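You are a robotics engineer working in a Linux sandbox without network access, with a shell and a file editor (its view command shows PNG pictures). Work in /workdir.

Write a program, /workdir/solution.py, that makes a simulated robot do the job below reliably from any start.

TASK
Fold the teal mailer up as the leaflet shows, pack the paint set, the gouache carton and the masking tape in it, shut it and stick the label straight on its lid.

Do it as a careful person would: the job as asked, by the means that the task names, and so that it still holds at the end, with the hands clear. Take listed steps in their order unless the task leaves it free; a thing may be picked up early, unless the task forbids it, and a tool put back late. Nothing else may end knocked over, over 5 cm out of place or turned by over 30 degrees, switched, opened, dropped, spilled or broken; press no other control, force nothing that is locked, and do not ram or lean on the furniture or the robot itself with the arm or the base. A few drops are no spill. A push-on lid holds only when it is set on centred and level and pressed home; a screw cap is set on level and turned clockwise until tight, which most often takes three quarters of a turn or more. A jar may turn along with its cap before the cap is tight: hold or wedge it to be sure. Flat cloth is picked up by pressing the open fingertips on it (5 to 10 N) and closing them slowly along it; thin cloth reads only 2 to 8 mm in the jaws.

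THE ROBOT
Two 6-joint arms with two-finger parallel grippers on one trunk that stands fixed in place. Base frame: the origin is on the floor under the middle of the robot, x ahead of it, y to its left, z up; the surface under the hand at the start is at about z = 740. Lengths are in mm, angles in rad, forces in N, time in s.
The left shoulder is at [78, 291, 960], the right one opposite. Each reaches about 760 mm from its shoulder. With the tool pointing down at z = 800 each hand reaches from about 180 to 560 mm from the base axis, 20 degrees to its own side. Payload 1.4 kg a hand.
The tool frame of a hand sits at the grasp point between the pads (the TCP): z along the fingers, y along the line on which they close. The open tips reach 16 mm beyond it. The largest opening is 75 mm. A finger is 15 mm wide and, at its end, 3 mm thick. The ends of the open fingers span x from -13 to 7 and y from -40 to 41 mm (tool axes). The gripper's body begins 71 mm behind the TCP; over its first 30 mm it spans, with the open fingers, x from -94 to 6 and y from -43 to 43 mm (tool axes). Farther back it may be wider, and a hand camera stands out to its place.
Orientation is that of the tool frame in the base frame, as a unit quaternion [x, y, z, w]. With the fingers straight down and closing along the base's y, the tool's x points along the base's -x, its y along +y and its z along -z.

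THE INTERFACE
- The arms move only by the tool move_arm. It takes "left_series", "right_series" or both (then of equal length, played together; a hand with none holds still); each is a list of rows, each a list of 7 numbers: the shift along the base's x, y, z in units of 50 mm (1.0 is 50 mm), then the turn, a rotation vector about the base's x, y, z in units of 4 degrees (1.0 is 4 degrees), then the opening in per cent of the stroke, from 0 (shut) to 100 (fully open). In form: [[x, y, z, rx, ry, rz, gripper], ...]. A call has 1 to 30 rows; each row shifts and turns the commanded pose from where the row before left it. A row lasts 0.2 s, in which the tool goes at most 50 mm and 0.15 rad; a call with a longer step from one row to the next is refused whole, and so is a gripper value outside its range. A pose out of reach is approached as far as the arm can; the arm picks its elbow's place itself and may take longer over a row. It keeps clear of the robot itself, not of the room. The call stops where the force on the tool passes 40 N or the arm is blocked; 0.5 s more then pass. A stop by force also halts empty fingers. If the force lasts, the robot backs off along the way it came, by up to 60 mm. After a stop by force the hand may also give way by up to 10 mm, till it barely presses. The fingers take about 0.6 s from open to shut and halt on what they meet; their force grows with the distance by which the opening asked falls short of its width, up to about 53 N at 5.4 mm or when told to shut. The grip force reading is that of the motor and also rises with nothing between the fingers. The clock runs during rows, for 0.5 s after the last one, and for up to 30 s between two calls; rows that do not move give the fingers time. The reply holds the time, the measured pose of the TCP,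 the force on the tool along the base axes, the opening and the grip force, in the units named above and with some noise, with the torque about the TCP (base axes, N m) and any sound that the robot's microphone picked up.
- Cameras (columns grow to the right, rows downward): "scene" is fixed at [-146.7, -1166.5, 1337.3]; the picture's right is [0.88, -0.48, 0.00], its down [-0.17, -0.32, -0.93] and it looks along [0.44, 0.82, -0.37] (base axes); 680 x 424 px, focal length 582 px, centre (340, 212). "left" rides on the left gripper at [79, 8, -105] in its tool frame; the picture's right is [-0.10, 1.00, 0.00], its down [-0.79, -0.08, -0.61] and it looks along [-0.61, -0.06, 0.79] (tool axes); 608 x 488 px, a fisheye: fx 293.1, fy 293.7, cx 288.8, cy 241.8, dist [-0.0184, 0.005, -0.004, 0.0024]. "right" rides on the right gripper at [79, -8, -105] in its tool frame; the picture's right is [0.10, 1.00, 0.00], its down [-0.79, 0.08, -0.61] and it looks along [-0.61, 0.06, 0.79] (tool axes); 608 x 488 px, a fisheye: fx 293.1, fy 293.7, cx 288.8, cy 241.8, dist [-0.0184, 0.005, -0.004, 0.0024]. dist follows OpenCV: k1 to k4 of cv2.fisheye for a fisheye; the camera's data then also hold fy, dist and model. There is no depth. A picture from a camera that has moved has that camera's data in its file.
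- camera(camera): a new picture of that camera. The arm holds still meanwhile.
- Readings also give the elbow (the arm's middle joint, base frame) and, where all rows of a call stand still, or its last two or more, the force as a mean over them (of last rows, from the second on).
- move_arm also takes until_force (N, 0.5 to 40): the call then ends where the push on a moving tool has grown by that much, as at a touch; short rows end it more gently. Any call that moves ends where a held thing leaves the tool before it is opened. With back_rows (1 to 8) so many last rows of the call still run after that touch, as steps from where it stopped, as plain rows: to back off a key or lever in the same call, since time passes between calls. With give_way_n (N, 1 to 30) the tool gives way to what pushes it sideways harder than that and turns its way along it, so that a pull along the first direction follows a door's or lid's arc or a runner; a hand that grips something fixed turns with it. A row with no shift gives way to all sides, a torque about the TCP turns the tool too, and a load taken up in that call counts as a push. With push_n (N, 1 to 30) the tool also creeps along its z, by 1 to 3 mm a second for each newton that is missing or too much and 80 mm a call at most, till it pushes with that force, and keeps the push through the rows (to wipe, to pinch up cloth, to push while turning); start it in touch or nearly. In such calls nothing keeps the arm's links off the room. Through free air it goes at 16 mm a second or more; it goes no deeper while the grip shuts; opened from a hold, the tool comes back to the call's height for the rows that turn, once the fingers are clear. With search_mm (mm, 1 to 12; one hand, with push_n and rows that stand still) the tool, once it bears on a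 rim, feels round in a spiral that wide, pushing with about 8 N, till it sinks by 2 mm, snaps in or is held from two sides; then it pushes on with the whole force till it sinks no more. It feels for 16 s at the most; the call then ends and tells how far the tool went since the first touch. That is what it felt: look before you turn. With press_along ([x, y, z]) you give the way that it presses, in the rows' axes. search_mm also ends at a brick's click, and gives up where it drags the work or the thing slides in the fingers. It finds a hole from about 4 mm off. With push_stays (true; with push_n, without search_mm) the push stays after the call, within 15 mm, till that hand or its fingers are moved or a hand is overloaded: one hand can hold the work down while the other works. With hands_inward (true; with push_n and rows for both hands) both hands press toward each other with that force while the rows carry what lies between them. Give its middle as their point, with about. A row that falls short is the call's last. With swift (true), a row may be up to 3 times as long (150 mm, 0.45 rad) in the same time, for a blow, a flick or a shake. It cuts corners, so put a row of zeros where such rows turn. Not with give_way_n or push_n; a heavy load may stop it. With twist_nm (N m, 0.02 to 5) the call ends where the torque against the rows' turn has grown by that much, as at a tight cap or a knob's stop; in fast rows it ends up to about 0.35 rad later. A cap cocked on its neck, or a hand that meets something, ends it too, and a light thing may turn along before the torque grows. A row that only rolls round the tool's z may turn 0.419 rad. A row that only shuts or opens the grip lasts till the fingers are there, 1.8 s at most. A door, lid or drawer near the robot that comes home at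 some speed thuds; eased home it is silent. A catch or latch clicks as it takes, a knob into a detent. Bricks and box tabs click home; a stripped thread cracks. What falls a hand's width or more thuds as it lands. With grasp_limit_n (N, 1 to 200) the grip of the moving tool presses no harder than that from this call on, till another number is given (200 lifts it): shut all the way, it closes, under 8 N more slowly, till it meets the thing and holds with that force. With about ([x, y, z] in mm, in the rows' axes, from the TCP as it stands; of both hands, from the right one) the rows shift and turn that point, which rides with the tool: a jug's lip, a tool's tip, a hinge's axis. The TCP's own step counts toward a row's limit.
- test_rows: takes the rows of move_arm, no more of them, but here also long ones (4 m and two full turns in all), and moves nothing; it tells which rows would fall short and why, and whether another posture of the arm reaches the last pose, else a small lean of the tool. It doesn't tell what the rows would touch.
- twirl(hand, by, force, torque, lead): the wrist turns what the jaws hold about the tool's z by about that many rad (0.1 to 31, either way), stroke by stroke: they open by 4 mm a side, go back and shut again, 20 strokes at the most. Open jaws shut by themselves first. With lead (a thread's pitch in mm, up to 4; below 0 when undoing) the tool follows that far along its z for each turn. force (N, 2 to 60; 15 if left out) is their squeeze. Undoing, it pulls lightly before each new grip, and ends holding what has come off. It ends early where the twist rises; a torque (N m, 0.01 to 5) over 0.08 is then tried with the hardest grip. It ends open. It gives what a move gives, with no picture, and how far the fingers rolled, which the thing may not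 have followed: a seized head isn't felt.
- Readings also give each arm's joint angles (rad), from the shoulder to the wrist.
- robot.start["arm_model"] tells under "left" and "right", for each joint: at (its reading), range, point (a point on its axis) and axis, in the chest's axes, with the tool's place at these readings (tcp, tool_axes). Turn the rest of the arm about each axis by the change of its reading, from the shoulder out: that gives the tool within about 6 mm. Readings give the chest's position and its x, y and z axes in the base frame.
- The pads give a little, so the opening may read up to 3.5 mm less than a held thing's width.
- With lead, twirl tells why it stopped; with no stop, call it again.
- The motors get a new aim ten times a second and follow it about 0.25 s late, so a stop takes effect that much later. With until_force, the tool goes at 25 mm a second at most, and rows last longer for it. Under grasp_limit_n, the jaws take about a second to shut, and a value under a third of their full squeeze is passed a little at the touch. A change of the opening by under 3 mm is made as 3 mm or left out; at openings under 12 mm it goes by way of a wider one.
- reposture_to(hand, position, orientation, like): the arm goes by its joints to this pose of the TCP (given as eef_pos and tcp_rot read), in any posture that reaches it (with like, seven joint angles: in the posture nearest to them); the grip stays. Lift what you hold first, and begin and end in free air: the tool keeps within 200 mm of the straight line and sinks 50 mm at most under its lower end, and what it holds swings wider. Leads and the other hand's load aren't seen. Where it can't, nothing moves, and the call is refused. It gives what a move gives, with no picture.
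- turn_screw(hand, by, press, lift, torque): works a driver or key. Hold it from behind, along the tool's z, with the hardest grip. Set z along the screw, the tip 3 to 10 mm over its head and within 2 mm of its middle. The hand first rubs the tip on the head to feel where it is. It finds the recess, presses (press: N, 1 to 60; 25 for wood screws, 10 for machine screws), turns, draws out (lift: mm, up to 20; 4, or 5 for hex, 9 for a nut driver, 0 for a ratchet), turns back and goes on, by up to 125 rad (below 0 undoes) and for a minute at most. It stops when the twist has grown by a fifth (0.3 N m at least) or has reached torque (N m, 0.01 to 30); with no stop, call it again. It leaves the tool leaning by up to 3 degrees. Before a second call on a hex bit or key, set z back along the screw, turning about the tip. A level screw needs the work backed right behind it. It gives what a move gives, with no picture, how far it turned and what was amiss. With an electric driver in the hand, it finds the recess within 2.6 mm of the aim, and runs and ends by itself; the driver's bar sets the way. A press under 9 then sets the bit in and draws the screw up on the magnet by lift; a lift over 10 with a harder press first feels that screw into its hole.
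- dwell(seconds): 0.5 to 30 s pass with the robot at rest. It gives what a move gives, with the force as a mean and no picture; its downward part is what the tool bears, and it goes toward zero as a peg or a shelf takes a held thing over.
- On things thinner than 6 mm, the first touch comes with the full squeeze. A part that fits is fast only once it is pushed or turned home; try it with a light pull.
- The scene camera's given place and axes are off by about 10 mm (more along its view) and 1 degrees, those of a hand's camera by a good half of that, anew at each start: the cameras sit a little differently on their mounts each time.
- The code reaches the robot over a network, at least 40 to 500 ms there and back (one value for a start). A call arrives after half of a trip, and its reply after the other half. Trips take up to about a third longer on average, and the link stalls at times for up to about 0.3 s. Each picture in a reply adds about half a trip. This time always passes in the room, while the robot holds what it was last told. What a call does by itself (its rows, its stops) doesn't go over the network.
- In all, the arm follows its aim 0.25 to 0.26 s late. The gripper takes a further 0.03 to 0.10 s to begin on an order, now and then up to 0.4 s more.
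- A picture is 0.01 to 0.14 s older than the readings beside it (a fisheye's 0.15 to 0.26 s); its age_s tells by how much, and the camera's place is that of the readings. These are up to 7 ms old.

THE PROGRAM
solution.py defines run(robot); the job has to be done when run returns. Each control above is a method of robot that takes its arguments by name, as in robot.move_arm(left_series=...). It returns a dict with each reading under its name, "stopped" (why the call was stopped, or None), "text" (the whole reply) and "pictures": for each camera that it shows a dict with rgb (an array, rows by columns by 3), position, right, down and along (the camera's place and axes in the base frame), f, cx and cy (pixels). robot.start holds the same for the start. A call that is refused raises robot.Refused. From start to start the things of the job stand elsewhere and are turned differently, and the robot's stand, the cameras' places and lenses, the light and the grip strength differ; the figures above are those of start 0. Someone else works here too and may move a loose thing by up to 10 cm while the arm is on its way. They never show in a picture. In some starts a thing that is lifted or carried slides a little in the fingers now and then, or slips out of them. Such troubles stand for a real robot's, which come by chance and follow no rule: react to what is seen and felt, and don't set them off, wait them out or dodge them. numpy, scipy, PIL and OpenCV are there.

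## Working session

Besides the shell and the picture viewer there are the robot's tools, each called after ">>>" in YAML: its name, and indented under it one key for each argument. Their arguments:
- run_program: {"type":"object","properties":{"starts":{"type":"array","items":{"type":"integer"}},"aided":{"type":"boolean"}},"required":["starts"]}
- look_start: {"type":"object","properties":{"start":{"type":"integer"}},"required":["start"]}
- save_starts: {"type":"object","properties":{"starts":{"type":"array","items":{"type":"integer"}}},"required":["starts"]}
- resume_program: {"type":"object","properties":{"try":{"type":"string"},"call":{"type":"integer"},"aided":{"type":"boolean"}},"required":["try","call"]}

Start 0 reads:
time: 0.0
left_eef_pos: [297.7, 154.4, 991.7]
left_tcp_rot: [0.0, 1.0, 0.003, 0.002]
left_force: [-0.3, 0.8, 0.1]
left_ft_torque: [-0.01, 0.01, 0.0]
left_grip_width: 75.0
left_grip_force: 0.1
left_joint angles: [0.482, 0.171, 0.0, 1.592, 1.377, 1.578, 0.482]
left_elbow: [118.0, 270.0, 1220.0]
right_eef_pos: [305.7, -136.1, 955.8]
right_tcp_rot: [0.001, 1.0, 0.005, 0.003]
right_force: [-0.3, -1.0, -0.3]
right_ft_torque: [0.01, 0.0, -0.01]
right_grip_width: 75.0
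right_grip_force: 0.1
right_joint angles: [0.511, 0.225, 0.0, 1.669, 1.239, 1.564, 0.513]
right_elbow: [129.3, -260.9, 1217.0]
chest position: [0.2, -0.1, 960.0]
chest axes: [[1.0, 0.0, 0.0], [0.0, 1.0, 0.0], [0.0, 0.0, 1.0]]
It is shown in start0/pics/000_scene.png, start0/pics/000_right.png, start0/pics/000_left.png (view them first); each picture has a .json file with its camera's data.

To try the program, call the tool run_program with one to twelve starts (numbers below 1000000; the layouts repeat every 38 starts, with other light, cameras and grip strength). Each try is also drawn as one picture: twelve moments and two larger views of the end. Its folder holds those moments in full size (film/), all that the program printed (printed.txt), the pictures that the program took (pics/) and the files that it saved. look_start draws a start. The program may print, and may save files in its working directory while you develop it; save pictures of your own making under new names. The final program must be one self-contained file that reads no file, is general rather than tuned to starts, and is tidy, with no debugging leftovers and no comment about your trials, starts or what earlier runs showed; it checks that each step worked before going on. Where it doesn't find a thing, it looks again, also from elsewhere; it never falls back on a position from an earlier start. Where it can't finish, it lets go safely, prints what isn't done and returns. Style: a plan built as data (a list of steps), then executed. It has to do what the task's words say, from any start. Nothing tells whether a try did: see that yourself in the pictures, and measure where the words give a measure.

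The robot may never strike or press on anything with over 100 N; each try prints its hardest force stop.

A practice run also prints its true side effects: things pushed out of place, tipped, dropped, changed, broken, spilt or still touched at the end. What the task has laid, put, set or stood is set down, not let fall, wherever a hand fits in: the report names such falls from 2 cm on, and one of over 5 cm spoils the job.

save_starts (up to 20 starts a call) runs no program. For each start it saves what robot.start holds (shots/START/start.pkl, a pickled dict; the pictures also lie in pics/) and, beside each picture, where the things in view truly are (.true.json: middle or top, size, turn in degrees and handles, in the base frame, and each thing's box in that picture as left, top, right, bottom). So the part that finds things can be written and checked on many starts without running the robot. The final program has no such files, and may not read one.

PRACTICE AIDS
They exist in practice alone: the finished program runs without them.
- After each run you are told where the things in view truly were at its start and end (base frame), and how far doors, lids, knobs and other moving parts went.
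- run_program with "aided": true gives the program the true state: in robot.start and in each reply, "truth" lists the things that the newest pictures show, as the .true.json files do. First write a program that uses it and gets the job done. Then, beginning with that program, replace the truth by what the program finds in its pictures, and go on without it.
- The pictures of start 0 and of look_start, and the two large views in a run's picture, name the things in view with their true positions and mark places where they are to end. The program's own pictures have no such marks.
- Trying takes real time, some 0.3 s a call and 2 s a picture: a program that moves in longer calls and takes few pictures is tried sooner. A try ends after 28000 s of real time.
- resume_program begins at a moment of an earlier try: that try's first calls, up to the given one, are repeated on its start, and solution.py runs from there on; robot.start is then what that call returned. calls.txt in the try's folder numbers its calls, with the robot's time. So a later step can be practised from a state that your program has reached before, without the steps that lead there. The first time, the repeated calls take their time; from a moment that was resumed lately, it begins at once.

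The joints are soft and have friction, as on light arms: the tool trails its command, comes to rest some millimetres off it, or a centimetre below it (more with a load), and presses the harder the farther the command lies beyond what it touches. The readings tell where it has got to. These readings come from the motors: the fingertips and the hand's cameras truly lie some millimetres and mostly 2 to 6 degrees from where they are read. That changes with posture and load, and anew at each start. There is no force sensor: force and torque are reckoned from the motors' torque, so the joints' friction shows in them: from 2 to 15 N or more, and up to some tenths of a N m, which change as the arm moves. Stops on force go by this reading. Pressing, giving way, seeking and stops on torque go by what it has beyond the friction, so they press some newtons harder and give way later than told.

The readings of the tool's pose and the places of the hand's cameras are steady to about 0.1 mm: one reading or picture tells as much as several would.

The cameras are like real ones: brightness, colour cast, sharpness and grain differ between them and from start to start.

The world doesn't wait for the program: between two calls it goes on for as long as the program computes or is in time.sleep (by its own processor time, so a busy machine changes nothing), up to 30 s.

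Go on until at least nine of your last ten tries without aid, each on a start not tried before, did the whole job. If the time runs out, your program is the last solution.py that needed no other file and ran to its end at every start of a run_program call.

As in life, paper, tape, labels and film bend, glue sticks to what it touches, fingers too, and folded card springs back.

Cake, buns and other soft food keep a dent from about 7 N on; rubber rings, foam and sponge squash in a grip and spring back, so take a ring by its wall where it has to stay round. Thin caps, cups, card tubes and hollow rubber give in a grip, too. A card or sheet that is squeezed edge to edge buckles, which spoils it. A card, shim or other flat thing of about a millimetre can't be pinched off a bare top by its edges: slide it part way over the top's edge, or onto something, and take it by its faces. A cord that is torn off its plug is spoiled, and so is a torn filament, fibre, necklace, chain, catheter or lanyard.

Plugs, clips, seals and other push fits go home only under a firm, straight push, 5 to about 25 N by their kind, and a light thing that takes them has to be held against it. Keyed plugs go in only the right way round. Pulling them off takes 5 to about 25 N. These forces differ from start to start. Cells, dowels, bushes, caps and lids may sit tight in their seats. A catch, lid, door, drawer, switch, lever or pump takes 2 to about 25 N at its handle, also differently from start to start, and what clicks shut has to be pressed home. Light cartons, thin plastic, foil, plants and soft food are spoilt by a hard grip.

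```bash
cd /workdir && ls -laR . | head -50 && cat start0/pics/*.json | head -150; nproc; free -g; python3 -c "import cv2, scipy, numpy; print(cv2.__version__, scipy.__version__, numpy.__version__)"
```

```text
.:
total 16
drwxr-xr-x  4 agent agent 4096 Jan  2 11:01 .
drwxr-xr-x 22 root  root  4096 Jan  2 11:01 ..
drwxr-xr-x  2 agent agent 4096 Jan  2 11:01 pics
drwxr-xr-x  3 agent agent 4096 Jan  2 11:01 start0

./pics:
total 8
drwxr-xr-x 2 agent agent 4096 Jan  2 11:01 .
drwxr-xr-x 4 agent agent 4096 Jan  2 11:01 ..

./start0:
total 12
drwxr-xr-x 3 agent agent 4096 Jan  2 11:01 .
drwxr-xr-x 4 agent agent 4096 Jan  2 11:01 ..
drwxr-xr-x 2 agent agent 4096 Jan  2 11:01 pics

./start0/pics:
total 1308
drwxr-xr-x 2 agent agent   4096 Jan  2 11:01 .
drwxr-xr-x 3 agent agent   4096 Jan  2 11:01 ..
-rw-r--r-- 1 agent agent    271 Jan  1  1970 000_left.json
-rw-r--r-- 1 agent agent 404316 Jan  1  1970 000_left.png
-rw-r--r-- 1 agent agent    272 Jan  1  1970 000_right.json
-rw-r--r-- 1 agent agent 431464 Jan  1  1970 000_right.png
-rw-r--r-- 1 agent agent    198 Jan  1  1970 000_scene.json
-rw-r--r-- 1 agent agent 478485 Jan  1  1970 000_scene.png
{"position": [218.1, 161.0, 1098.0], "right": [0.1001, 0.9949, 0.0068], "down": [0.7835, -0.083, 0.6158], "along": [0.6132, -0.0563, -0.7879], "f": 293.1, "cx": 288.8, "cy": 241.8, "fy": 293.7, "dist": [-0.0184, 0.005, -0.004, 0.0024], "model": "fisheye", "age_s": 0.218}{"position": [226.6, -146.3, 1061.2], "right": [-0.0937, 0.9955, 0.0102], "down": [0.7838, 0.0674, 0.6173], "along": [0.6139, 0.0658, -0.7867], "f": 293.1, "cx": 288.8, "cy": 241.8, "fy": 293.7, "dist": [-0.0184, 0.005, -0.004, 0.0024], "model": "fisheye", "age_s": 0.218}{"position": [-146.7, -1166.5, 1337.3], "right": [0.8795, -0.4759, 0.0], "down": [-0.1739, -0.3214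, -0.9308], "along": [0.443, 0.8187, -0.3654], "f": 582.5, "cx": 340.0, "cy": 212.0, "age_s": 0.079}2
               total        used        free      shared  buff/cache   available
Mem:               3           0           3           0           0           3
Swap:              0           0           0
4.12.0 1.16.1 2.3.5
```

View /workdir/start0/pics/000_scene.png

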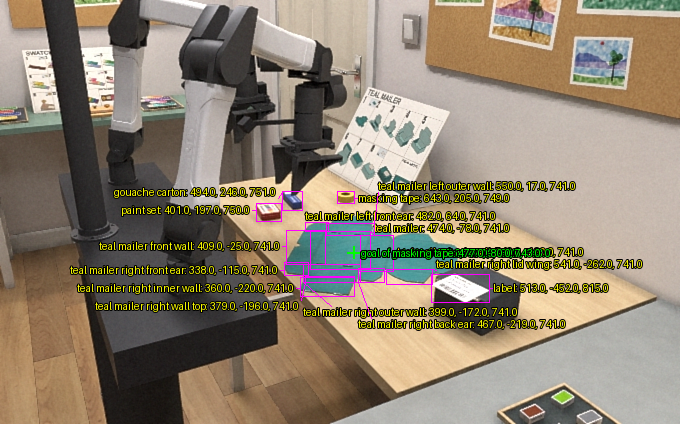

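View /workdir/start0/pics/000_right.png

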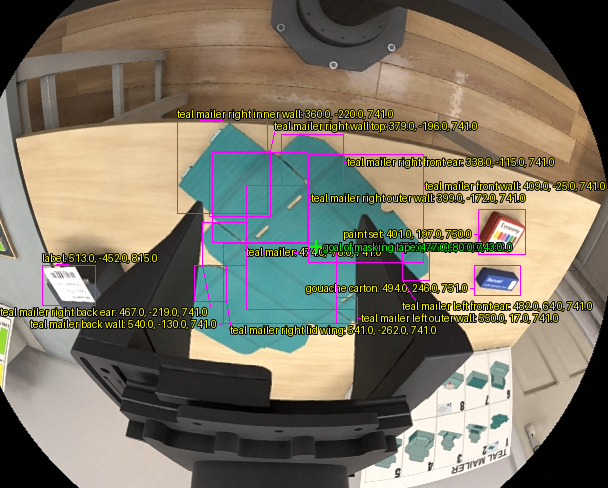

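View /workdir/start0/pics/000_left.png

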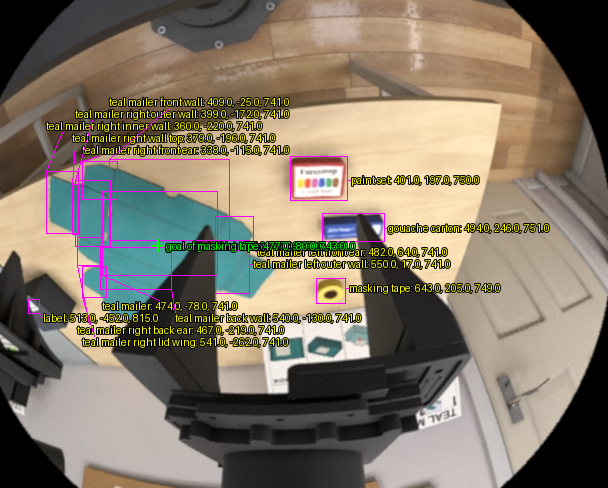

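>>> save_starts:
  starts: [0,1,2,3,4,5,6,7,8,9,10,11,12,13,14,15,16,17,18,19]

```text
shots/0: start.pkl, pics/000_scene.true.json, pics/000_right.true.json, pics/000_left.true.json
shots/1: start.pkl, pics/000_scene.true.json, pics/000_right.true.json, pics/000_left.true.json
shots/2: start.pkl, pics/000_scene.true.json, pics/000_right.true.json, pics/000_left.true.json
shots/3: start.pkl, pics/000_scene.true.json, pics/000_right.true.json, pics/000_left.true.json
shots/4: start.pkl, pics/000_scene.true.json, pics/000_right.true.json, pics/000_left.true.json
shots/5: start.pkl, pics/000_scene.true.json, pics/000_right.true.json, pics/000_left.true.json
shots/6: start.pkl, pics/000_scene.true.json, pics/000_right.true.json, pics/000_left.true.json
shots/7: start.pkl, pics/000_scene.true.json, pics/000_right.true.json, pics/000_left.true.json
shots/8: start.pkl, pics/000_scene.true.json, pics/000_right.true.json, pics/000_left.true.json
shots/9: start.pkl, pics/000_scene.true.json, pics/000_right.true.json, pics/000_left.true.json
shots/10: start.pkl, pics/000_scene.true.json, pics/000_right.true.json, pics/000_left.true.json
shots/11: start.pkl, pics/000_scene.true.json, pics/000_right.true.json, pics/000_left.true.json
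shots/12: start.pkl, pics/000_scene.true.json, pics/000_right.true.json, pics/000_left.true.json
shots/13: start.pkl, pics/000_scene.true.json, pics/000_right.true.json, pics/000_left.true.json
shots/14: start.pkl, pics/000_scene.true.json, pics/000_right.true.json, pics/000_left.true.json
shots/15: start.pkl, pics/000_scene.true.json, pics/000_right.true.json, pics/000_left.true.json
shots/16: start.pkl, pics/000_scene.true.json, pics/000_right.true.json, pics/000_left.true.json
shots/17: start.pkl, pics/000_scene.true.json, pics/000_right.true.json, pics/000_left.true.json
shots/18: start.pkl, pics/000_scene.true.json, pics/000_right.true.json, pics/000_left.true.json
shots/19: start.pkl, pics/000_scene.true.json, pics/000_right.true.json, pics/000_left.true.json
```

```bash
cd /workdir && ls -R shots | head -30; cat shots/0/pics/*scene*.true.json
```

```text
shots:
0
1
10
11
12
13
14
15
16
17
18
19
2
3
4
5
6
7
8
9

shots/0:
pics
start.pkl

shots/0/pics:
000_left.json
000_left.png
000_left.true.json
{"time_s": 0.0, "things": [{"name": "teal mailer", "centre": [474.0, -78.0, 741.0], "size": [186.0, 113.0, 3.0], "yaw": -129.0, "tilt": 0, "foot_top_z": [740.0, 743.0], "box": [310, 231, 370, 269]}, {"name": "paint set", "centre": [401.0, 197.0, 750.0], "size": [72.0, 54.0, 21.0], "yaw": 83.0, "tilt": 0, "foot_top_z": [740.0, 761.0], "box": [256, 203, 281, 221]}, {"name": "teal mailer inside", "top": [477.0, -80.0, 743.0], "size": [142.0, 86.0], "yaw": -129.0}, {"name": "gouache carton", "centre": [494.0, 246.0, 751.0], "size": [92.0, 28.0, 22.0], "yaw": 84.0, "tilt": 0, "foot_top_z": [740.0, 762.0], "box": [282, 191, 302, 210]}, {"name": "masking tape", "centre": [643.0, 205.0, 749.0], "size": [50.0, 50.0, 19.0], "yaw": 25.0, "tilt": 0, "foot_top_z": [740.0, 759.0], "box":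 [337, 191, 354, 203]}, {"name": "label", "centre": [513.0, -452.0, 815.0], "size": [80.0, 66.0, 0.0], "yaw": -80.0, "tilt": 0, "foot_top_z": [815.0, 816.0], "box": [431, 274, 489, 302]}, {"name": "teal mailer right front ear", "centre": [338.0, -115.0, 741.0], "handles": [[329.0, -133.0, 741.0]], "moves": "turns", "axis": [-0.78, 0.63, 0.0], "pivot": [352.0, -95.0, 741.0], "now": -0.0, "shut_open": [90.0, 0.0], "box": [284, 262, 308, 275]}, {"name": "teal mailer right wall top", "centre": [379.0, -196.0, 741.0], "moves": "turns", "axis": [-0.78, 0.63, 0.0], "pivot": [382.0, -193.0, 741.0], "now": 0.0, "shut_open": [90.0, 0.0], "box": [305, 276, 354, 282]}, {"name": "teal mailer right inner wall", "centre": [360.0, -220.0, 741.0], "handles": [[348.0, -235.0, 741.0]], "moves": "turns", "axis": [-0.78, 0.63, 0.0], "pivot": [377.0, -199.0, 741.0], "now": 0.0, "shut_open": [90.0, 0.0], "box": [300, 277, 354, 296]}, {"name": "teal mailer right outer wall", "centre": [399.0, -172.0, 741.0], "moves": "turns", "axis": [-0.78, 0.63, 0.0], "pivot": [416.0, -150.0, 741.0], "now": -0.0, "shut_open": [90.0, 0.0], "box": [303, 264, 360, 282]}, {"name": "teal mailer front wall", "centre": [409.0, -25.0, 741.0], "moves": "turns", "axis": [0.63, 0.78, 0.0], "pivot": [430.0, -42.0, 741.0], "now": 0.0, "shut_open": [90.0, 0.0], "box": [286, 230, 325, 264]}, {"name": "teal mailer right back ear", "centre": [467.0, -219.0, 741.0], "handles": [[452.0, -232.0, 741.0]], "moves": "turns", "axis": [-0.78, 0.63, 0.0], "pivot": [484.0, -201.0, 741.0], "now": 0.0, "shut_open": [90.0, 0.0], "box": [358, 268, 384, 282]}, {"name": "teal mailer back wall", "centre": [540.0, -130.0, 741.0], "moves": "turns", "axis": [-0.63, -0.78, 0.0], "pivot": [518.0, -113.0, 741.0], "now": -0.0, "shut_open": [90.0, 0.0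], "box": [360, 235, 393, 271]}, {"name": "teal mailer left front ear", "centre": [482.0, 64.0, 741.0], "handles": [[497.0, 77.0, 741.0]], "moves": "turns", "axis": [0.78, -0.63, 0.0], "pivot": [464.0, 46.0, 741.0], "now": -0.0, "shut_open": [90.0, 0.0], "box": [305, 222, 328, 231]}, {"name": "teal mailer right lid wing", "centre": [541.0, -262.0, 741.0], "handles": [[540.0, -284.0, 741.0]], "moves": "turns", "axis": [-0.78, 0.63, 0.0], "pivot": [552.0, -245.0, 741.0], "now": 0.0, "shut_open": [90.0, 0.0], "box": [386, 269, 432, 284]}, {"name": "teal mailer left outer wall", "centre": [550.0, 17.0, 741.0], "moves": "turns", "axis": [0.78, -0.63, 0.0], "pivot": [533.0, -5.0, 741.0], "now": -0.0, "shut_open": [90.0, 0.0], "box": [326, 223, 374, 235]}]}
```

```bash
cd /workdir && cat > /tmp/a.py <<'E'
import json,glob,pickle
for s in [0,1,2]:
    th={}
    for f in sorted(glob.glob(f'shots/{s}/pics/*.true.json')):
        for t in json.load(open(f))['things']:
            t.pop('box',None); th[t['name']]=t
    print('----',s)
    for t in th.values(): print(t)
st=pickle.load(open('shots/0/start.pkl','rb'))
for k,v in st.items():
    if k!='pictures': print(k,v)
print({k:(v if k!='rgb' else v.shape) for k,v in st['pictures']['left'].items()})
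E
python3 /tmp/a.py
```

```text
---- 0
{'name': 'teal mailer', 'centre': [474.0, -78.0, 741.0], 'size': [186.0, 113.0, 3.0], 'yaw': -129.0, 'tilt': 0, 'foot_top_z': [740.0, 743.0]}
{'name': 'paint set', 'centre': [401.0, 197.0, 750.0], 'size': [72.0, 54.0, 21.0], 'yaw': 83.0, 'tilt': 0, 'foot_top_z': [740.0, 761.0]}
{'name': 'teal mailer inside', 'top': [477.0, -80.0, 743.0], 'size': [142.0, 86.0], 'yaw': -129.0}
{'name': 'gouache carton', 'centre': [494.0, 246.0, 751.0], 'size': [92.0, 28.0, 22.0], 'yaw': 84.0, 'tilt': 0, 'foot_top_z': [740.0, 762.0]}
{'name': 'masking tape', 'centre': [643.0, 205.0, 749.0], 'size': [50.0, 50.0, 19.0], 'yaw': 25.0, 'tilt': 0, 'foot_top_z': [740.0, 759.0]}
{'name': 'label', 'centre': [513.0, -452.0, 815.0], 'size': [80.0, 66.0, 0.0], 'yaw': -80.0, 'tilt': 0, 'foot_top_z': [815.0, 816.0]}
{'name': 'teal mailer right front ear', 'centre': [338.0, -115.0, 741.0], 'handles': [[329.0, -133.0, 741.0]], 'moves': 'turns', 'axis': [-0.78, 0.63, 0.0], 'pivot': [352.0, -95.0, 741.0], 'now': -0.0, 'shut_open': [90.0, 0.0]}
{'name': 'teal mailer right wall top', 'centre': [379.0, -196.0, 741.0], 'moves': 'turns', 'axis': [-0.78, 0.63, 0.0], 'pivot': [382.0, -193.0, 741.0], 'now': 0.0, 'shut_open': [90.0, 0.0]}
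{'name': 'teal mailer right inner wall', 'centre': [360.0, -220.0, 741.0], 'handles': [[348.0, -235.0, 741.0]], 'moves': 'turns', 'axis': [-0.78, 0.63, 0.0], 'pivot': [377.0, -199.0, 741.0], 'now': 0.0, 'shut_open': [90.0, 0.0]}
{'name': 'teal mailer right outer wall', 'centre': [399.0, -172.0, 741.0], 'moves': 'turns', 'axis': [-0.78, 0.63, 0.0], 'pivot': [416.0, -150.0, 741.0], 'now': -0.0, 'shut_open': [90.0, 0.0]}
{'name': 'teal mailer front wall', 'centre': [409.0, -25.0, 741.0], 'moves': 'turns', 'axis': [0.63, 0.78, 0.0], 'pivot': [430.0, -42.0, 741.0], 'now': 0.0, 'shut_open': [90.0, 0.0]}
{'name': 'teal mailer right back ear', 'centre': [467.0, -219.0, 741.0], 'handles': [[452.0, -232.0, 741.0]], 'moves': 'turns', 'axis': [-0.78, 0.63, 0.0], 'pivot': [484.0, -201.0, 741.0], 'now': 0.0, 'shut_open': [90.0, 0.0]}
{'name': 'teal mailer back wall', 'centre': [540.0, -130.0, 741.0], 'moves': 'turns', 'axis': [-0.63, -0.78, 0.0], 'pivot': [518.0, -113.0, 741.0], 'now': -0.0, 'shut_open': [90.0, 0.0]}
{'name': 'teal mailer left front ear', 'centre': [482.0, 64.0, 741.0], 'handles': [[497.0, 77.0, 741.0]], 'moves': 'turns', 'axis': [0.78, -0.63, 0.0], 'pivot': [464.0, 46.0, 741.0], 'now': -0.0, 'shut_open': [90.0, 0.0]}
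{'name': 'teal mailer right lid wing', 'centre': [541.0, -262.0, 741.0], 'handles': [[540.0, -284.0, 741.0]], 'moves': 'turns', 'axis': [-0.78, 0.63, 0.0], 'pivot': [552.0, -245.0, 741.0], 'now': 0.0, 'shut_open': [90.0, 0.0]}
{'name': 'teal mailer left outer wall', 'centre': [550.0, 17.0, 741.0], 'moves': 'turns', 'axis': [0.78, -0.63, 0.0], 'pivot': [533.0, -5.0, 741.0], 'now': -0.0, 'shut_open': [90.0, 0.0]}
---- 1
{'name': 'teal mailer', 'centre': [467.0, -61.0, 741.0], 'size': [186.0, 113.0, 3.0], 'yaw': 150.0, 'tilt': 0, 'foot_top_z': [740.0, 743.0]}
{'name': 'paint set', 'centre': [565.0, 399.0, 750.0], 'size': [72.0, 54.0, 21.0], 'yaw': 26.0, 'tilt': 0, 'foot_top_z': [740.0, 761.0]}
{'name': 'teal mailer inside', 'top': [465.0, -64.0, 743.0], 'size': [142.0, 86.0], 'yaw': 150.0}
{'name': 'gouache carton', 'centre': [301.0, 252.0, 751.0], 'size': [92.0, 28.0, 22.0], 'yaw': -70.0, 'tilt': 0, 'foot_top_z': [740.0, 762.0]}
{'name': 'masking tape', 'centre': [496.0, 263.0, 749.0], 'size': [50.0, 50.0, 19.0], 'yaw': -9.0, 'tilt': 0, 'foot_top_z': [740.0, 759.0]}
{'name': 'label', 'centre': [580.0, -297.0, 815.0], 'size': [80.0, 66.0, 0.0], 'yaw': -111.0, 'tilt': 0, 'foot_top_z': [815.0, 816.0]}
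{'name': 'sienna watercolour pan', 'centre': [393.0, -658.0, 752.0], 'size': [19.0, 30.0, 12.0], 'yaw': -91.0, 'tilt': 0, 'foot_top_z': [746.0, 758.0]}
{'name': 'lime watercolour pan', 'centre': [457.0, -657.0, 752.0], 'size': [19.0, 30.0, 12.0], 'yaw': -84.0, 'tilt': 0, 'foot_top_z': [746.0, 758.0]}
{'name': 'teal mailer right inner wall', 'centre': [308.0, 29.0, 741.0], 'handles': [[291.0, 38.0, 741.0]], 'moves': 'turns', 'axis': [0.49, 0.87, 0.0], 'pivot': [332.0, 16.0, 741.0], 'now': 0.0, 'shut_open': [90.0, 0.0]}
{'name': 'teal mailer right front ear', 'centre': [408.0, 68.0, 741.0], 'handles': [[389.0, 74.0, 741.0]], 'moves': 'turns', 'axis': [0.49, 0.87, 0.0], 'pivot': [430.0, 57.0, 741.0], 'now': -0.0, 'shut_open': [90.0, 0.0]}
{'name': 'rose watercolour pan', 'centre': [393.0, -704.0, 752.0], 'size': [19.0, 30.0, 12.0], 'yaw': -90.0, 'tilt': 0, 'foot_top_z': [746.0, 758.0]}
{'name': 'teal mailer right wall top', 'centre': [335.0, 14.0, 741.0], 'moves': 'turns', 'axis': [0.49, 0.87, 0.0], 'pivot': [338.0, 12.0, 741.0], 'now': 0.0, 'shut_open': [90.0, 0.0]}
{'name': 'teal mailer tuck flap', 'centre': [346.0, -274.0, 741.0], 'handles': [[338.0, -288.0, 741.0]], 'moves': 'turns', 'axis': [-0.87, 0.49, 0.0], 'pivot': [358.0, -253.0, 741.0], 'now': -0.0, 'shut_open': [90.0, 0.0]}
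{'name': 'teal mailer right outer wall', 'centre': [361.0, -1.0, 741.0], 'moves': 'turns', 'axis': [0.49, 0.87, 0.0], 'pivot': [386.0, -15.0, 741.0], 'now': -0.0, 'shut_open': [90.0, 0.0]}
{'name': 'grey watercolour pan', 'centre': [457.0, -705.0, 752.0], 'size': [19.0, 30.0, 12.0], 'yaw': -93.0, 'tilt': 0, 'foot_top_z': [746.0, 758.0]}
{'name': 'small pan tray', 'centre': [425.0, -727.0, 745.0], 'size': [200.0, 140.0, 10.0], 'yaw': -90.0, 'tilt': 0, 'foot_top_z': [740.0, 750.0]}
---- 2
{'name': 'teal mailer', 'centre': [349.0, 40.0, 741.0], 'size': [186.0, 113.0, 3.0], 'yaw': -108.0, 'tilt': 0, 'foot_top_z': [740.0, 743.0]}
{'name': 'paint set', 'centre': [457.0, 430.0, 750.0], 'size': [72.0, 54.0, 21.0], 'yaw': -48.0, 'tilt': 0, 'foot_top_z': [740.0, 761.0]}
{'name': 'teal mailer inside', 'top': [353.0, 39.0, 743.0], 'size': [142.0, 86.0], 'yaw': -108.0}
{'name': 'gouache carton', 'centre': [337.0, 362.0, 751.0], 'size': [92.0, 28.0, 22.0], 'yaw': -165.0, 'tilt': 0, 'foot_top_z': [740.0, 762.0]}
{'name': 'masking tape', 'centre': [513.0, 333.0, 749.0], 'size': [50.0, 50.0, 19.0], 'yaw': 30.0, 'tilt': 0, 'foot_top_z': [740.0, 759.0]}
{'name': 'label', 'centre': [456.0, -281.0, 815.0], 'size': [80.0, 66.0, 0.0], 'yaw': -65.0, 'tilt': 0, 'foot_top_z': [815.0, 816.0]}
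{'name': 'sienna watercolour pan', 'centre': [343.0, -558.0, 752.0], 'size': [19.0, 30.0, 12.0], 'yaw': -91.0, 'tilt': 0, 'foot_top_z': [746.0, 758.0]}
{'name': 'lime watercolour pan', 'centre': [407.0, -557.0, 752.0], 'size': [19.0, 30.0, 12.0], 'yaw': -84.0, 'tilt': 0, 'foot_top_z': [746.0, 758.0]}
{'name': 'rose watercolour pan', 'centre': [343.0, -603.0, 752.0], 'size': [19.0, 30.0, 12.0], 'yaw': -90.0, 'tilt': 0, 'foot_top_z': [746.0, 758.0]}
{'name': 'label feeder', 'centre': [502.0, -260.0, 777.0], 'size': [120.0, 118.0, 75.0], 'yaw': -65.0, 'tilt': 0, 'foot_top_z': [740.0, 815.0]}
{'name': 'grey watercolour pan', 'centre': [407.0, -605.0, 752.0], 'size': [19.0, 30.0, 12.0], 'yaw': -93.0, 'tilt': 0, 'foot_top_z': [746.0, 758.0]}
{'name': 'small pan tray', 'centre': [375.0, -627.0, 745.0], 'size': [200.0, 140.0, 10.0], 'yaw': -90.0, 'tilt': 0, 'foot_top_z': [740.0, 750.0]}
{'name': 'teal watercolour pan', 'centre': [343.0, -651.0, 752.0], 'size': [19.0, 30.0, 12.0], 'yaw': -85.0, 'tilt': 0, 'foot_top_z': [746.0, 758.0]}
{'name': 'teal mailer right inner wall', 'centre': [293.0, -133.0, 741.0], 'handles': [[287.0, -151.0, 741.0]], 'moves': 'turns', 'axis': [-0.95, 0.31, 0.0], 'pivot': [301.0, -107.0, 741.0], 'now': 0.0, 'shut_open': [90.0, 0.0]}
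{'name': 'ochre watercolour pan', 'centre': [407.0, -651.0, 752.0], 'size': [19.0, 30.0, 12.0], 'yaw': -97.0, 'tilt': 0, 'foot_top_z': [746.0, 758.0]}
{'name': 'teal mailer right wall top', 'centre': [302.0, -104.0, 741.0], 'moves': 'turns', 'axis': [-0.95, 0.31, 0.0], 'pivot': [303.0, -101.0, 741.0], 'now': 0.0, 'shut_open': [90.0, 0.0]}
stopped None
text time: 0.0
left_eef_pos: [297.7, 154.4, 991.7]
left_tcp_rot: [0.0, 1.0, 0.003, 0.002]
left_force: [-0.3, 0.8, 0.1]
left_ft_torque: [-0.01, 0.01, 0.0]
left_grip_width: 75.0
left_grip_force: 0.1
left_joint angles: [0.482, 0.171, 0.0, 1.592, 1.377, 1.578, 0.482]
left_elbow: [118.0, 270.0, 1220.0]
right_eef_pos: [305.7, -136.1, 955.8]
right_tcp_rot: [0.001, 1.0, 0.005, 0.003]
right_force: [-0.3, -1.0, -0.3]
right_ft_torque: [0.01, 0.0, -0.01]
right_grip_width: 75.0
right_grip_force: 0.1
right_joint angles: [0.511, 0.225, 0.0, 1.669, 1.239, 1.564, 0.513]
right_elbow: [129.3, -260.9, 1217.0]
chest position: [0.2, -0.1, 960.0]
chest axes: [[1.0, 0.0, 0.0], [0.0, 1.0, 0.0], [0.0, 0.0, 1.0]]
time 0.0
left_eef_pos [297.7, 154.4, 991.7]
left_tcp_rot [0.0, 1.0, 0.003, 0.002]
left_force [-0.3, 0.8, 0.1]
left_ft_torque [-0.01, 0.01, 0.0]
left_grip_width 75.0
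left_grip_force 0.1
left_joint angles [0.482, 0.171, 0.0, 1.592, 1.377, 1.578, 0.482]
left_elbow [118.0, 270.0, 1220.0]
right_eef_pos [305.7, -136.1, 955.8]
right_tcp_rot [0.001, 1.0, 0.005, 0.003]
right_force [-0.3, -1.0, -0.3]
right_ft_torque [0.01, 0.0, -0.01]
right_grip_width 75.0
right_grip_force 0.1
right_joint angles [0.511, 0.225, 0.0, 1.669, 1.239, 1.564, 0.513]
right_elbow [129.3, -260.9, 1217.0]
chest position [0.2, -0.1, 960.0]
chest axes [[1.0, 0.0, 0.0], [0.0, 1.0, 0.0], [0.0, 0.0, 1.0]]
arm_model {'left': {'at': [0.48171, 0.17139, 0.0, 1.59174, 1.37776, 1.57848, 0.48084], 'range': [[-2.58309, 3.01942], [-1.53589, 2.05949], [0.0, 0.0], [0.03491, 3.05433], [-1.53589, 1.53589], [0.03491, 3.10669], [-2.05949, 2.05949]], 'point': [[60.0, 300.0, -40.9], [77.7, 290.7, 0.0], [77.7, 290.7, 0.0], [117.6, 269.9, 260.1], [340.9, 153.1, 272.2], [376.0, 134.9, 198.2], [341.1, 153.4, 162.9]], 'axis': [[0.0, 0.0, -1.0], [0.4632, 0.8862, 0.0], [0.0, 0.0, 0.0], [0.4632, 0.8862, 0.0], [0.4632, 0.8862, 0.0], [0.8862, -0.4632, 0.0006], [-0.0042, -0.0066, 1.0]], 'slides': [False, False, False, False, False, False, False], 'tcp': [297.6, 154.3, 31.7], 'tool_axes': [[-1.0, 0.0008, -0.0041], [0.0007, 1.0, 0.0066], [0.0042, 0.0066, -1.0]]}, 'right': {'at': [0.51103, 0.22602, 0.0, 1.66801, 1.23849, 1.56347, 0.51278], 'range': [[-2.58309, 3.01942], [-1.53589, 2.05949], [0.0, 0.0], [0.03491, 3.05433], [-1.53589, 1.53589], [0.03491, 3.10669], [-2.05949, 2.05949]], 'point': [[60.0, -300.0, -40.9], [77.4, -290.2, 0.0], [77.4, -290.2, 0.0], [129.0, -261.3, 257.3], [348.3, -138.3, 236.4], [383.3, -118.7, 162.8], [349.0, -137.6, 127.1]], 'axis': [[0.0, 0.0, 1.0], [-0.4891, 0.8722, 0.0], [0.0, 0.0, 0.0], [-0.4891, 0.8722, 0.0], [-0.4891, 0.8722, 0.0], [-0.8722, -0.4891, -0.0092], [0.0044, 0.0109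, -0.9999]], 'slides': [False, False, False, False, False, False, False], 'tcp': [305.6, -136.1, -4.1], 'tool_axes': [[-1.0, 0.0017, -0.0044], [0.0017, 0.9999, 0.0109], [0.0044, 0.0109, -0.9999]]}}
{'position': array([ 218.1,  161. , 1098. ]), 'right': array([0.1001, 0.9949, 0.0068]), 'down': array([ 0.7835, -0.083 ,  0.6158]), 'along': array([ 0.6132, -0.0563, -0.7879]), 'f': 293.1, 'cx': 288.8, 'cy': 241.8, 'fy': 293.7, 'dist': array([-0.0184,  0.005 , -0.004 ,  0.0024]), 'model': 'fisheye', 'age_s': 0.218, 'rgb': (488, 608, 3)}
```

>>> save_starts:
  starts: [20,21,22,23,24,25,26,27,28,29,30,31,32,33,34,35,36,37]

```text
shots/20: start.pkl, pics/000_scene.true.json, pics/000_right.true.json, pics/000_left.true.json
shots/21: start.pkl, pics/000_scene.true.json, pics/000_right.true.json, pics/000_left.true.json
shots/22: start.pkl, pics/000_scene.true.json, pics/000_right.true.json, pics/000_left.true.json
shots/23: start.pkl, pics/000_scene.true.json, pics/000_right.true.json, pics/000_left.true.json
shots/24: start.pkl, pics/000_scene.true.json, pics/000_right.true.json, pics/000_left.true.json
shots/25: start.pkl, pics/000_scene.true.json, pics/000_right.true.json, pics/000_left.true.json
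shots/26: start.pkl, pics/000_scene.true.json, pics/000_right.true.json, pics/000_left.true.json
shots/27: start.pkl, pics/000_scene.true.json, pics/000_right.true.json, pics/000_left.true.json
shots/28: start.pkl, pics/000_scene.true.json, pics/000_right.true.json, pics/000_left.true.json
shots/29: start.pkl, pics/000_scene.true.json, pics/000_right.true.json, pics/000_left.true.json
shots/30: start.pkl, pics/000_scene.true.json, pics/000_right.true.json, pics/000_left.true.json
shots/31: start.pkl, pics/000_scene.true.json, pics/000_right.true.json, pics/000_left.true.json
shots/32: start.pkl, pics/000_scene.true.json, pics/000_right.true.json, pics/000_left.true.json
shots/33: start.pkl, pics/000_scene.true.json, pics/000_right.true.json, pics/000_left.true.json
shots/34: start.pkl, pics/000_scene.true.json, pics/000_right.true.json, pics/000_left.true.json
shots/35: start.pkl, pics/000_scene.true.json, pics/000_right.true.json, pics/000_left.true.json
shots/36: start.pkl, pics/000_scene.true.json, pics/000_right.true.json, pics/000_left.true.json
shots/37: start.pkl, pics/000_scene.true.json, pics/000_right.true.json, pics/000_left.true.json
```

```bash
cd /workdir && cat > /tmp/a.py <<'E'
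import json,glob,pickle
import numpy as np, cv2
for s in range(38):
    th={}
    for f in sorted(glob.glob(f'shots/{s}/pics/*.true.json')):
        for t in json.load(open(f))['things']:
            t.pop('box',None); th[t['name']]=t
    o=f'{s:2d} '
    for n in ['teal mailer','paint set','gouache carton','masking tape','label','label feeder']:
        t=th.get(n)
        o+= f"{n[:7]} {[int(c) for c in t['centre']]} {int(t['yaw'])} {[int(c) for c in t['size']] if s%10==0 else ''}| " if t else f'{n} -- | '
    print(o)
ims=[cv2.imread(f'shots/{s}/pics/000_scene.png') for s in range(12)]
cv2.imwrite('/tmp/m.png',np.vstack([np.hstack(ims[i*3:i*3+3]) for i in range(4)]))
E
python3 /tmp/a.py
```

```text
 0 teal ma [474, -78, 741] -129 [186, 113, 3]| paint s [401, 197, 750] 83 [72, 54, 21]| gouache [494, 246, 751] 84 [92, 28, 22]| masking [643, 205, 749] 25 [50, 50, 19]| label [513, -452, 815] -80 [80, 66, 0]| label feeder -- | 
 1 teal ma [467, -61, 741] 150 | paint s [565, 399, 750] 26 | gouache [301, 252, 751] -70 | masking [496, 263, 749] -9 | label [580, -297, 815] -111 | label feeder -- | 
 2 teal ma [349, 40, 741] -108 | paint s [457, 430, 750] -48 | gouache [337, 362, 751] -165 | masking [513, 333, 749] 30 | label [456, -281, 815] -65 | label f [502, -260, 777] -65 | 
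 3 teal ma [418, -197, 741] -114 | paint s [330, 216, 750] -89 | gouache [460, 110, 751] 21 | masking [255, -8, 749] 12 | label [401, -458, 815] -108 | label feeder -- | 
 4 teal ma [316, 39, 741] -114 | paint s [234, 280, 750] -54 | gouache [511, 151, 751] 42 | masking [352, 375, 749] -5 | label [452, -267, 815] -125 | label feeder -- | 
 5 teal ma [331, -57, 741] -113 | paint s [353, 215, 750] -117 | gouache [457, 405, 751] -126 | masking [464, 259, 749] 6 | label [484, -357, 815] -74 | label feeder -- | 
 6 teal ma [464, -103, 741] -171 | paint s [593, 133, 750] 83 | gouache [443, 156, 751] -153 | masking [561, 317, 749] -164 | label [486, -448, 815] -98 | label feeder -- | 
 7 teal ma [384, -132, 741] -3 | paint s [526, 389, 750] 35 | gouache [268, 199, 751] -84 | masking [342, 341, 749] -139 | label [330, -360, 815] -68 | label feeder -- | 
 8 teal ma [345, -65, 741] 175 | paint s [210, 134, 750] -29 | gouache [405, 234, 751] 52 | masking [411, 116, 749] -66 | label [319, -498, 815] -65 | label feeder -- | 
 9 teal ma [319, 6, 741] -124 | paint s [285, 323, 750] -120 | gouache [407, 407, 751] -86 | masking [498, 362, 749] -79 | label [312, -317, 815] -113 | label feeder -- | 
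10 teal ma [508, 29, 741] 75 [186, 113, 3]| paint s [276, 386, 750] 109 [72, 54, 21]| gouache [385, 503, 751] 176 [92, 28, 22]| masking [407, 302, 749] -173 [50, 50, 19]| label [358, -238, 815] -122 [80, 66, 0]| label feeder -- | 
11 teal ma [424, 25, 741] -67 | paint s [518, 330, 750] 20 | gouache [405, 340, 751] 161 | masking [441, 507, 749] 161 | label [473, -305, 815] -85 | label f [523, -301, 777] -85 | 
12 teal ma [341, -79, 741] -76 | paint s [486, 316, 750] -20 | gouache [497, 199, 751] -59 | masking [398, 152, 749] 3 | label [447, -337, 815] -80 | label feeder -- | 
13 teal ma [388, -89, 741] -87 | paint s [575, 148, 750] 70 | gouache [302, 331, 751] -3 | masking [435, 272, 749] -115 | label [300, -432, 815] -77 | label feeder -- | 
14 teal ma [400, -90, 741] 50 | paint s [394, 337, 750] -12 | gouache [291, 214, 751] -11 | masking [406, 233, 749] -64 | label [545, -421, 815] -80 | label feeder -- | 
15 teal ma [427, -109, 741] -76 | paint s [312, 165, 750] -163 | gouache [480, 156, 751] -40 | masking [583, 140, 749] -175 | label [428, -431, 815] -77 | label feeder -- | 
16 teal ma [471, -18, 741] -116 | paint s [502, 371, 750] 42 | gouache [622, 232, 751] -58 | masking [371, 413, 749] -160 | label [517, -345, 815] -63 | label feeder -- | 
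17 teal ma [473, -176, 741] 29 | paint s [318, 186, 750] -60 | gouache [483, 159, 751] -123 | masking [488, 296, 749] -81 | label [433, -482, 815] -120 | label feeder -- | 
18 teal ma [337, -25, 741] -112 | paint s [279, 407, 750] -6 | gouache [434, 414, 751] 39 | masking [245, 200, 749] 40 | label [382, -344, 815] -63 | label f [427, -321, 777] -63 | 
19 teal ma [342, -107, 741] -74 | paint s [468, 123, 750] 131 | gouache [407, 221, 751] 149 | masking [563, 129, 749] 131 | label [376, -400, 815] -100 | label feeder -- | 
20 teal ma [388, -121, 741] -125 [186, 113, 3]| paint s [265, 227, 750] -32 [72, 54, 21]| gouache [463, 162, 751] 30 [92, 28, 22]| masking [258, 104, 749] 178 [50, 50, 19]| label [342, -421, 815] -70 [80, 66, 0]| label feeder -- | 
21 teal ma [347, -179, 741] -91 | paint s [273, 151, 750] 30 | gouache [430, 109, 751] -2 | masking [376, 215, 749] 99 | label [374, -454, 815] -112 | label feeder -- | 
22 teal ma [516, -16, 741] 158 | paint s [307, 214, 750] -177 | gouache [508, 197, 751] 101 | masking [439, 384, 749] -137 | label [424, -365, 815] -128 | label f [463, -396, 777] -128 | 
23 teal ma [432, 58, 741] -115 | paint s [267, 387, 750] -119 | gouache [494, 457, 751] -95 | masking [313, 245, 749] 104 | label [358, -337, 815] -67 | label feeder -- | 
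24 teal ma [461, 18, 741] 97 | paint s [315, 156, 750] 77 | gouache [438, 312, 751] 157 | masking [278, 317, 749] -117 | label [439, -332, 815] -77 | label feeder -- | 
25 teal ma [396, -217, 741] -11 | paint s [268, 50, 750] -64 | gouache [402, 289, 751] 156 | masking [500, 178, 749] -20 | label [446, -528, 815] -53 | label feeder -- | 
26 teal ma [486, -39, 741] -107 | paint s [378, 361, 750] -163 | gouache [594, 361, 751] -177 | masking [369, 265, 749] -149 | label [578, -307, 815] -95 | label feeder -- | 
27 teal ma [461, -183, 741] -88 | paint s [344, 0, 750] -112 | gouache [520, 129, 751] 12 | masking [354, 247, 749] -93 | label [328, -534, 815] -81 | label feeder -- | 
28 teal ma [382, -119, 741] -98 | paint s [492, 108, 750] -87 | gouache [328, 305, 751] -5 | masking [371, 217, 749] -6 | label [403, -427, 815] -127 | label feeder -- | 
29 teal ma [514, -84, 741] 142 | paint s [402, 332, 750] 92 | gouache [306, 240, 751] -165 | masking [415, 199, 749] 10 | label [481, -413, 815] -95 | label feeder -- | 
30 teal ma [421, -30, 741] 161 [186, 113, 3]| paint s [545, 284, 750] 29 [72, 54, 21]| gouache [443, 318, 751] 78 [92, 28, 22]| masking [315, 158, 749] 28 [50, 50, 19]| label [515, -353, 815] -97 [80, 66, 0]| label feeder -- | 
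31 teal ma [410, -162, 741] -2 | paint s [390, 217, 750] 180 | gouache [433, 384, 751] 168 | masking [296, 330, 749] 63 | label [473, -345, 815] -82 | label feeder -- | 
32 teal ma [377, -89, 741] -112 | paint s [379, 249, 750] -13 | gouache [502, 168, 751] 146 | masking [318, 139, 749] -136 | label [451, -386, 815] -73 | label feeder -- | 
33 teal ma [394, -16, 741] 136 | paint s [321, 427, 750] -54 | gouache [379, 329, 751] -147 | masking [209, 277, 749] 74 | label [456, -259, 815] -112 | label feeder -- | 
34 teal ma [480, -43, 741] -129 | paint s [406, 257, 750] 125 | gouache [531, 382, 751] 42 | masking [556, 259, 749] 98 | label [534, -320, 815] -115 | label feeder -- | 
35 teal ma [506, -158, 741] 86 | paint s [475, 160, 750] -113 | gouache [582, 224, 751] 133 | masking [443, 63, 749] -132 | label [551, -470, 815] -56 | label feeder -- | 
36 teal ma [398, -36, 741] 155 | paint s [272, 299, 750] 71 | gouache [399, 291, 751] 80 | masking [438, 143, 749] 4 | label [498, -370, 815] -68 | label feeder -- | 
37 teal ma [513, -138, 741] 114 | paint s [394, 246, 750] 128 | gouache [563, 85, 751] -14 | masking [295, 207, 749] 86 | label [345, -411, 815] -123 | label feeder -- | 
```

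View /tmp/m.png

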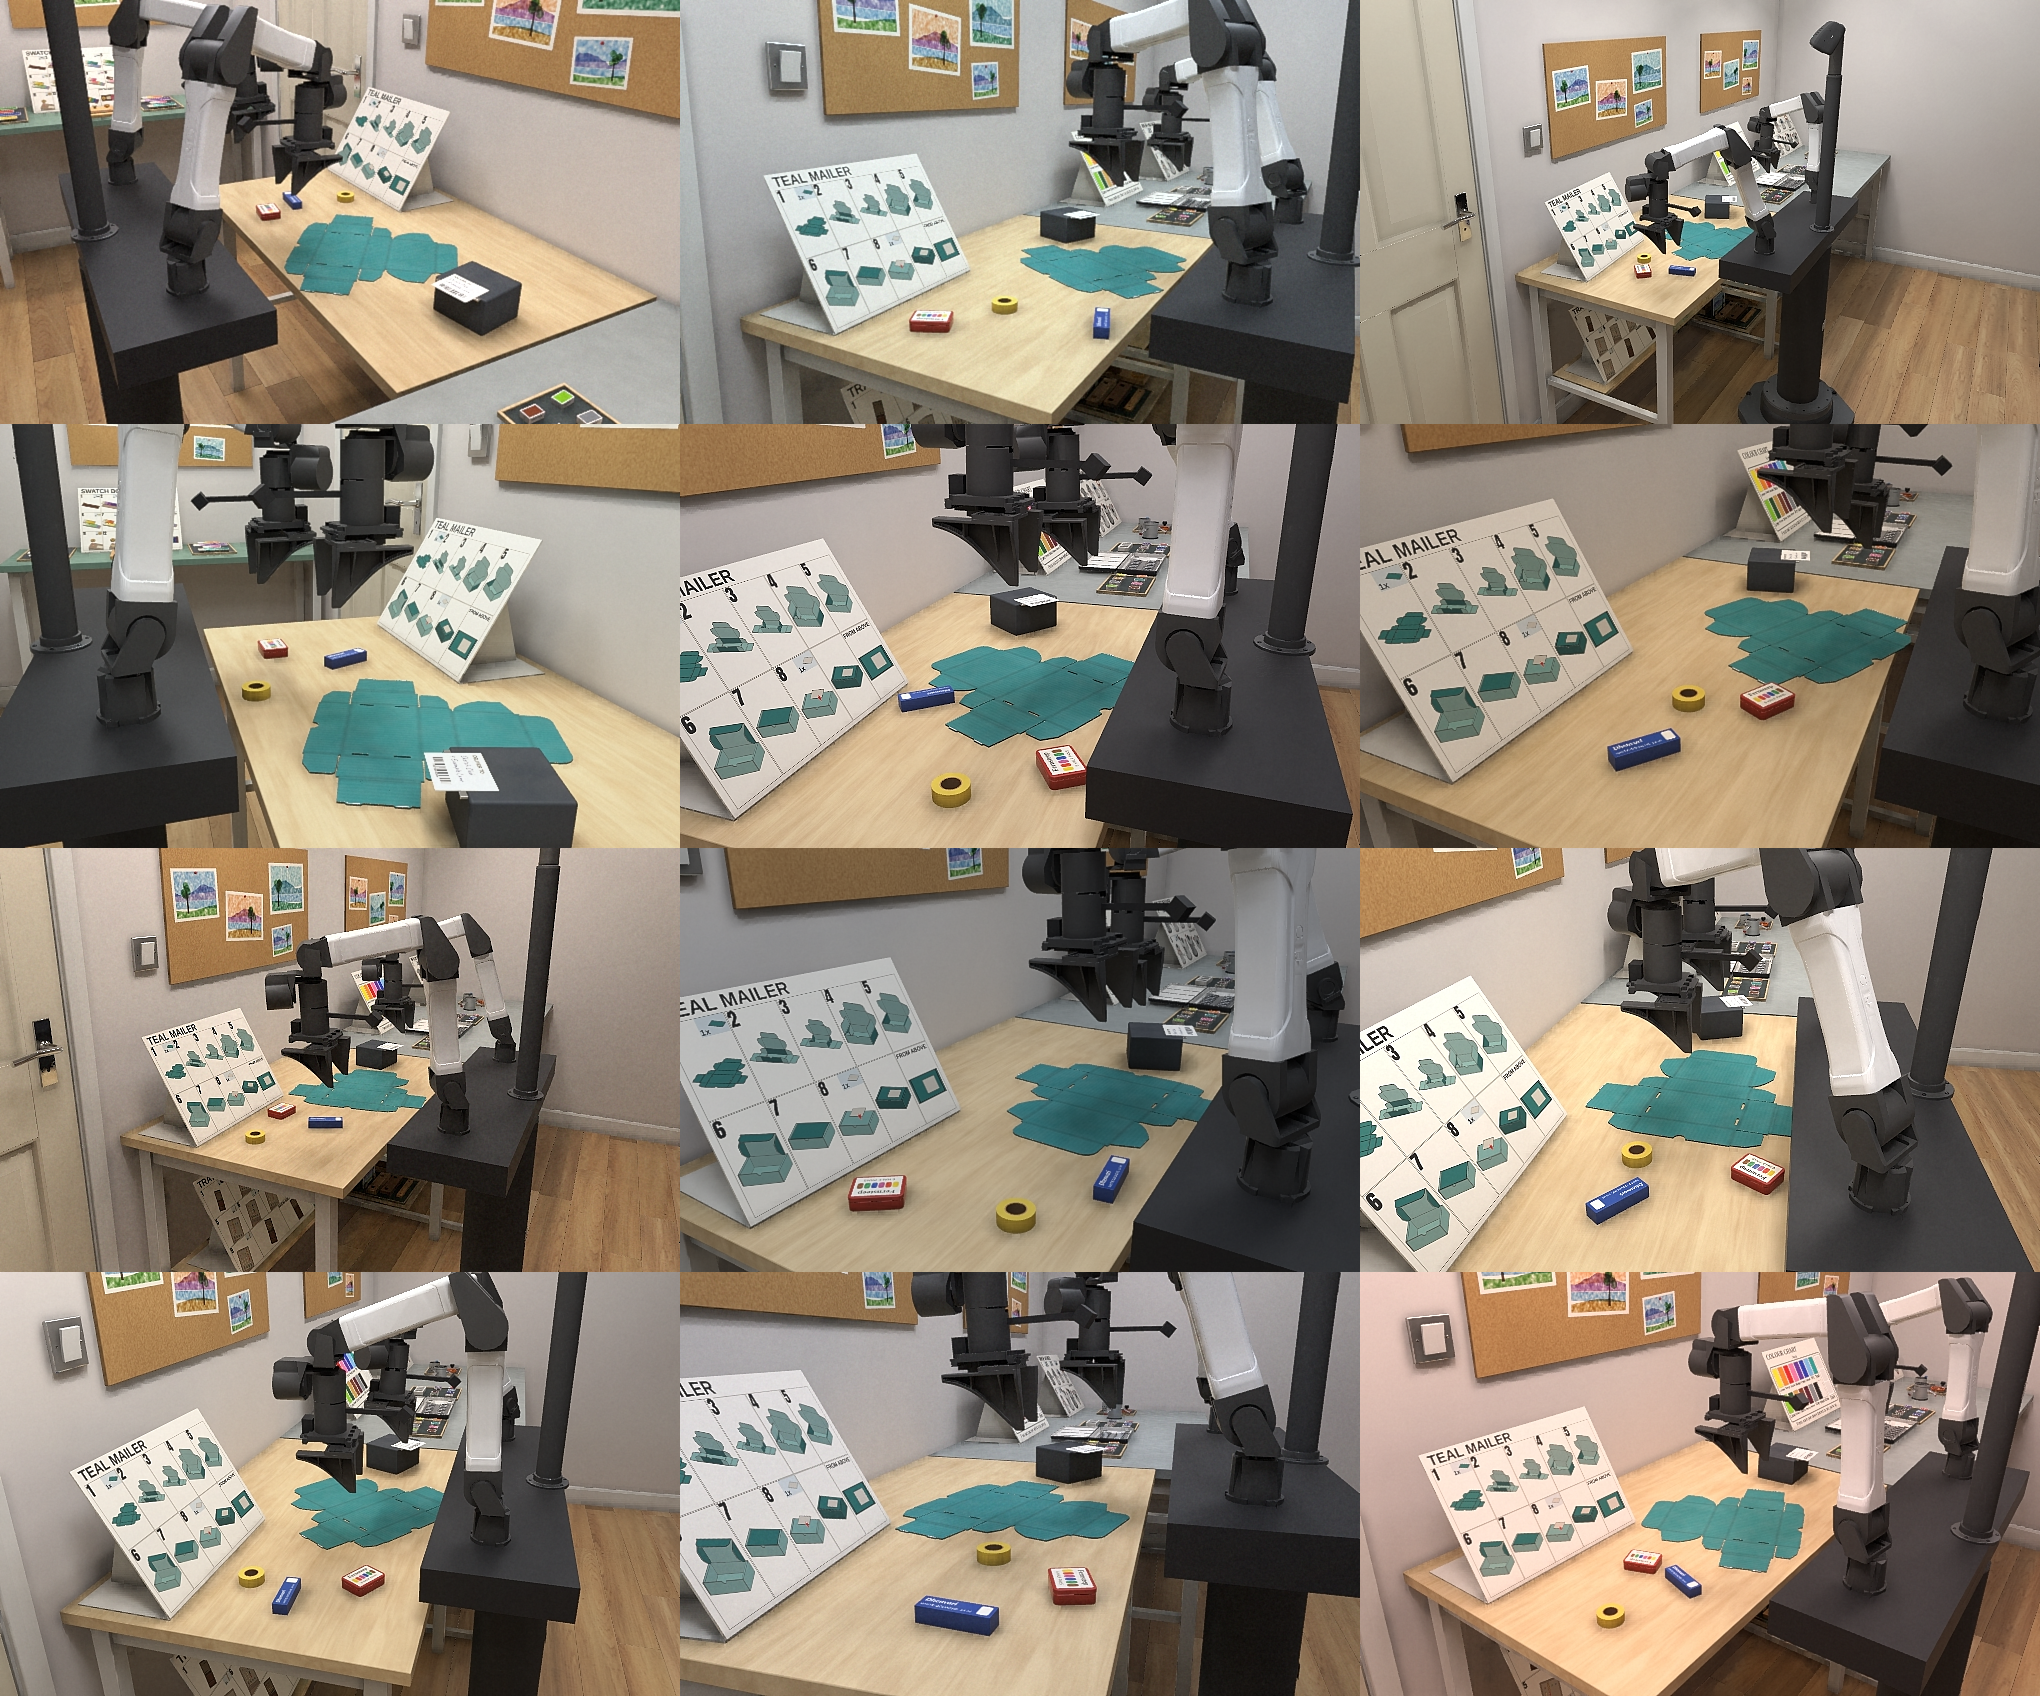

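```bash
cd /workdir && cat > /tmp/a.py <<'E'
import numpy as np, cv2
im=cv2.imread('shots/5/pics/000_scene.png')
cv2.imwrite('/tmp/m.png',cv2.resize(im[60:370,0:300],None,fx=4,fy=4,interpolation=cv2.INTER_CUBIC))
ims=[cv2.imread(f'shots/{s}/pics/000_scene.png') for s in range(12,24)]
cv2.imwrite('/tmp/m2.png',np.vstack([np.hstack(ims[i*3:i*3+3]) for i in range(4)]))
E
python3 /tmp/a.py
```

```text
(no output)
```

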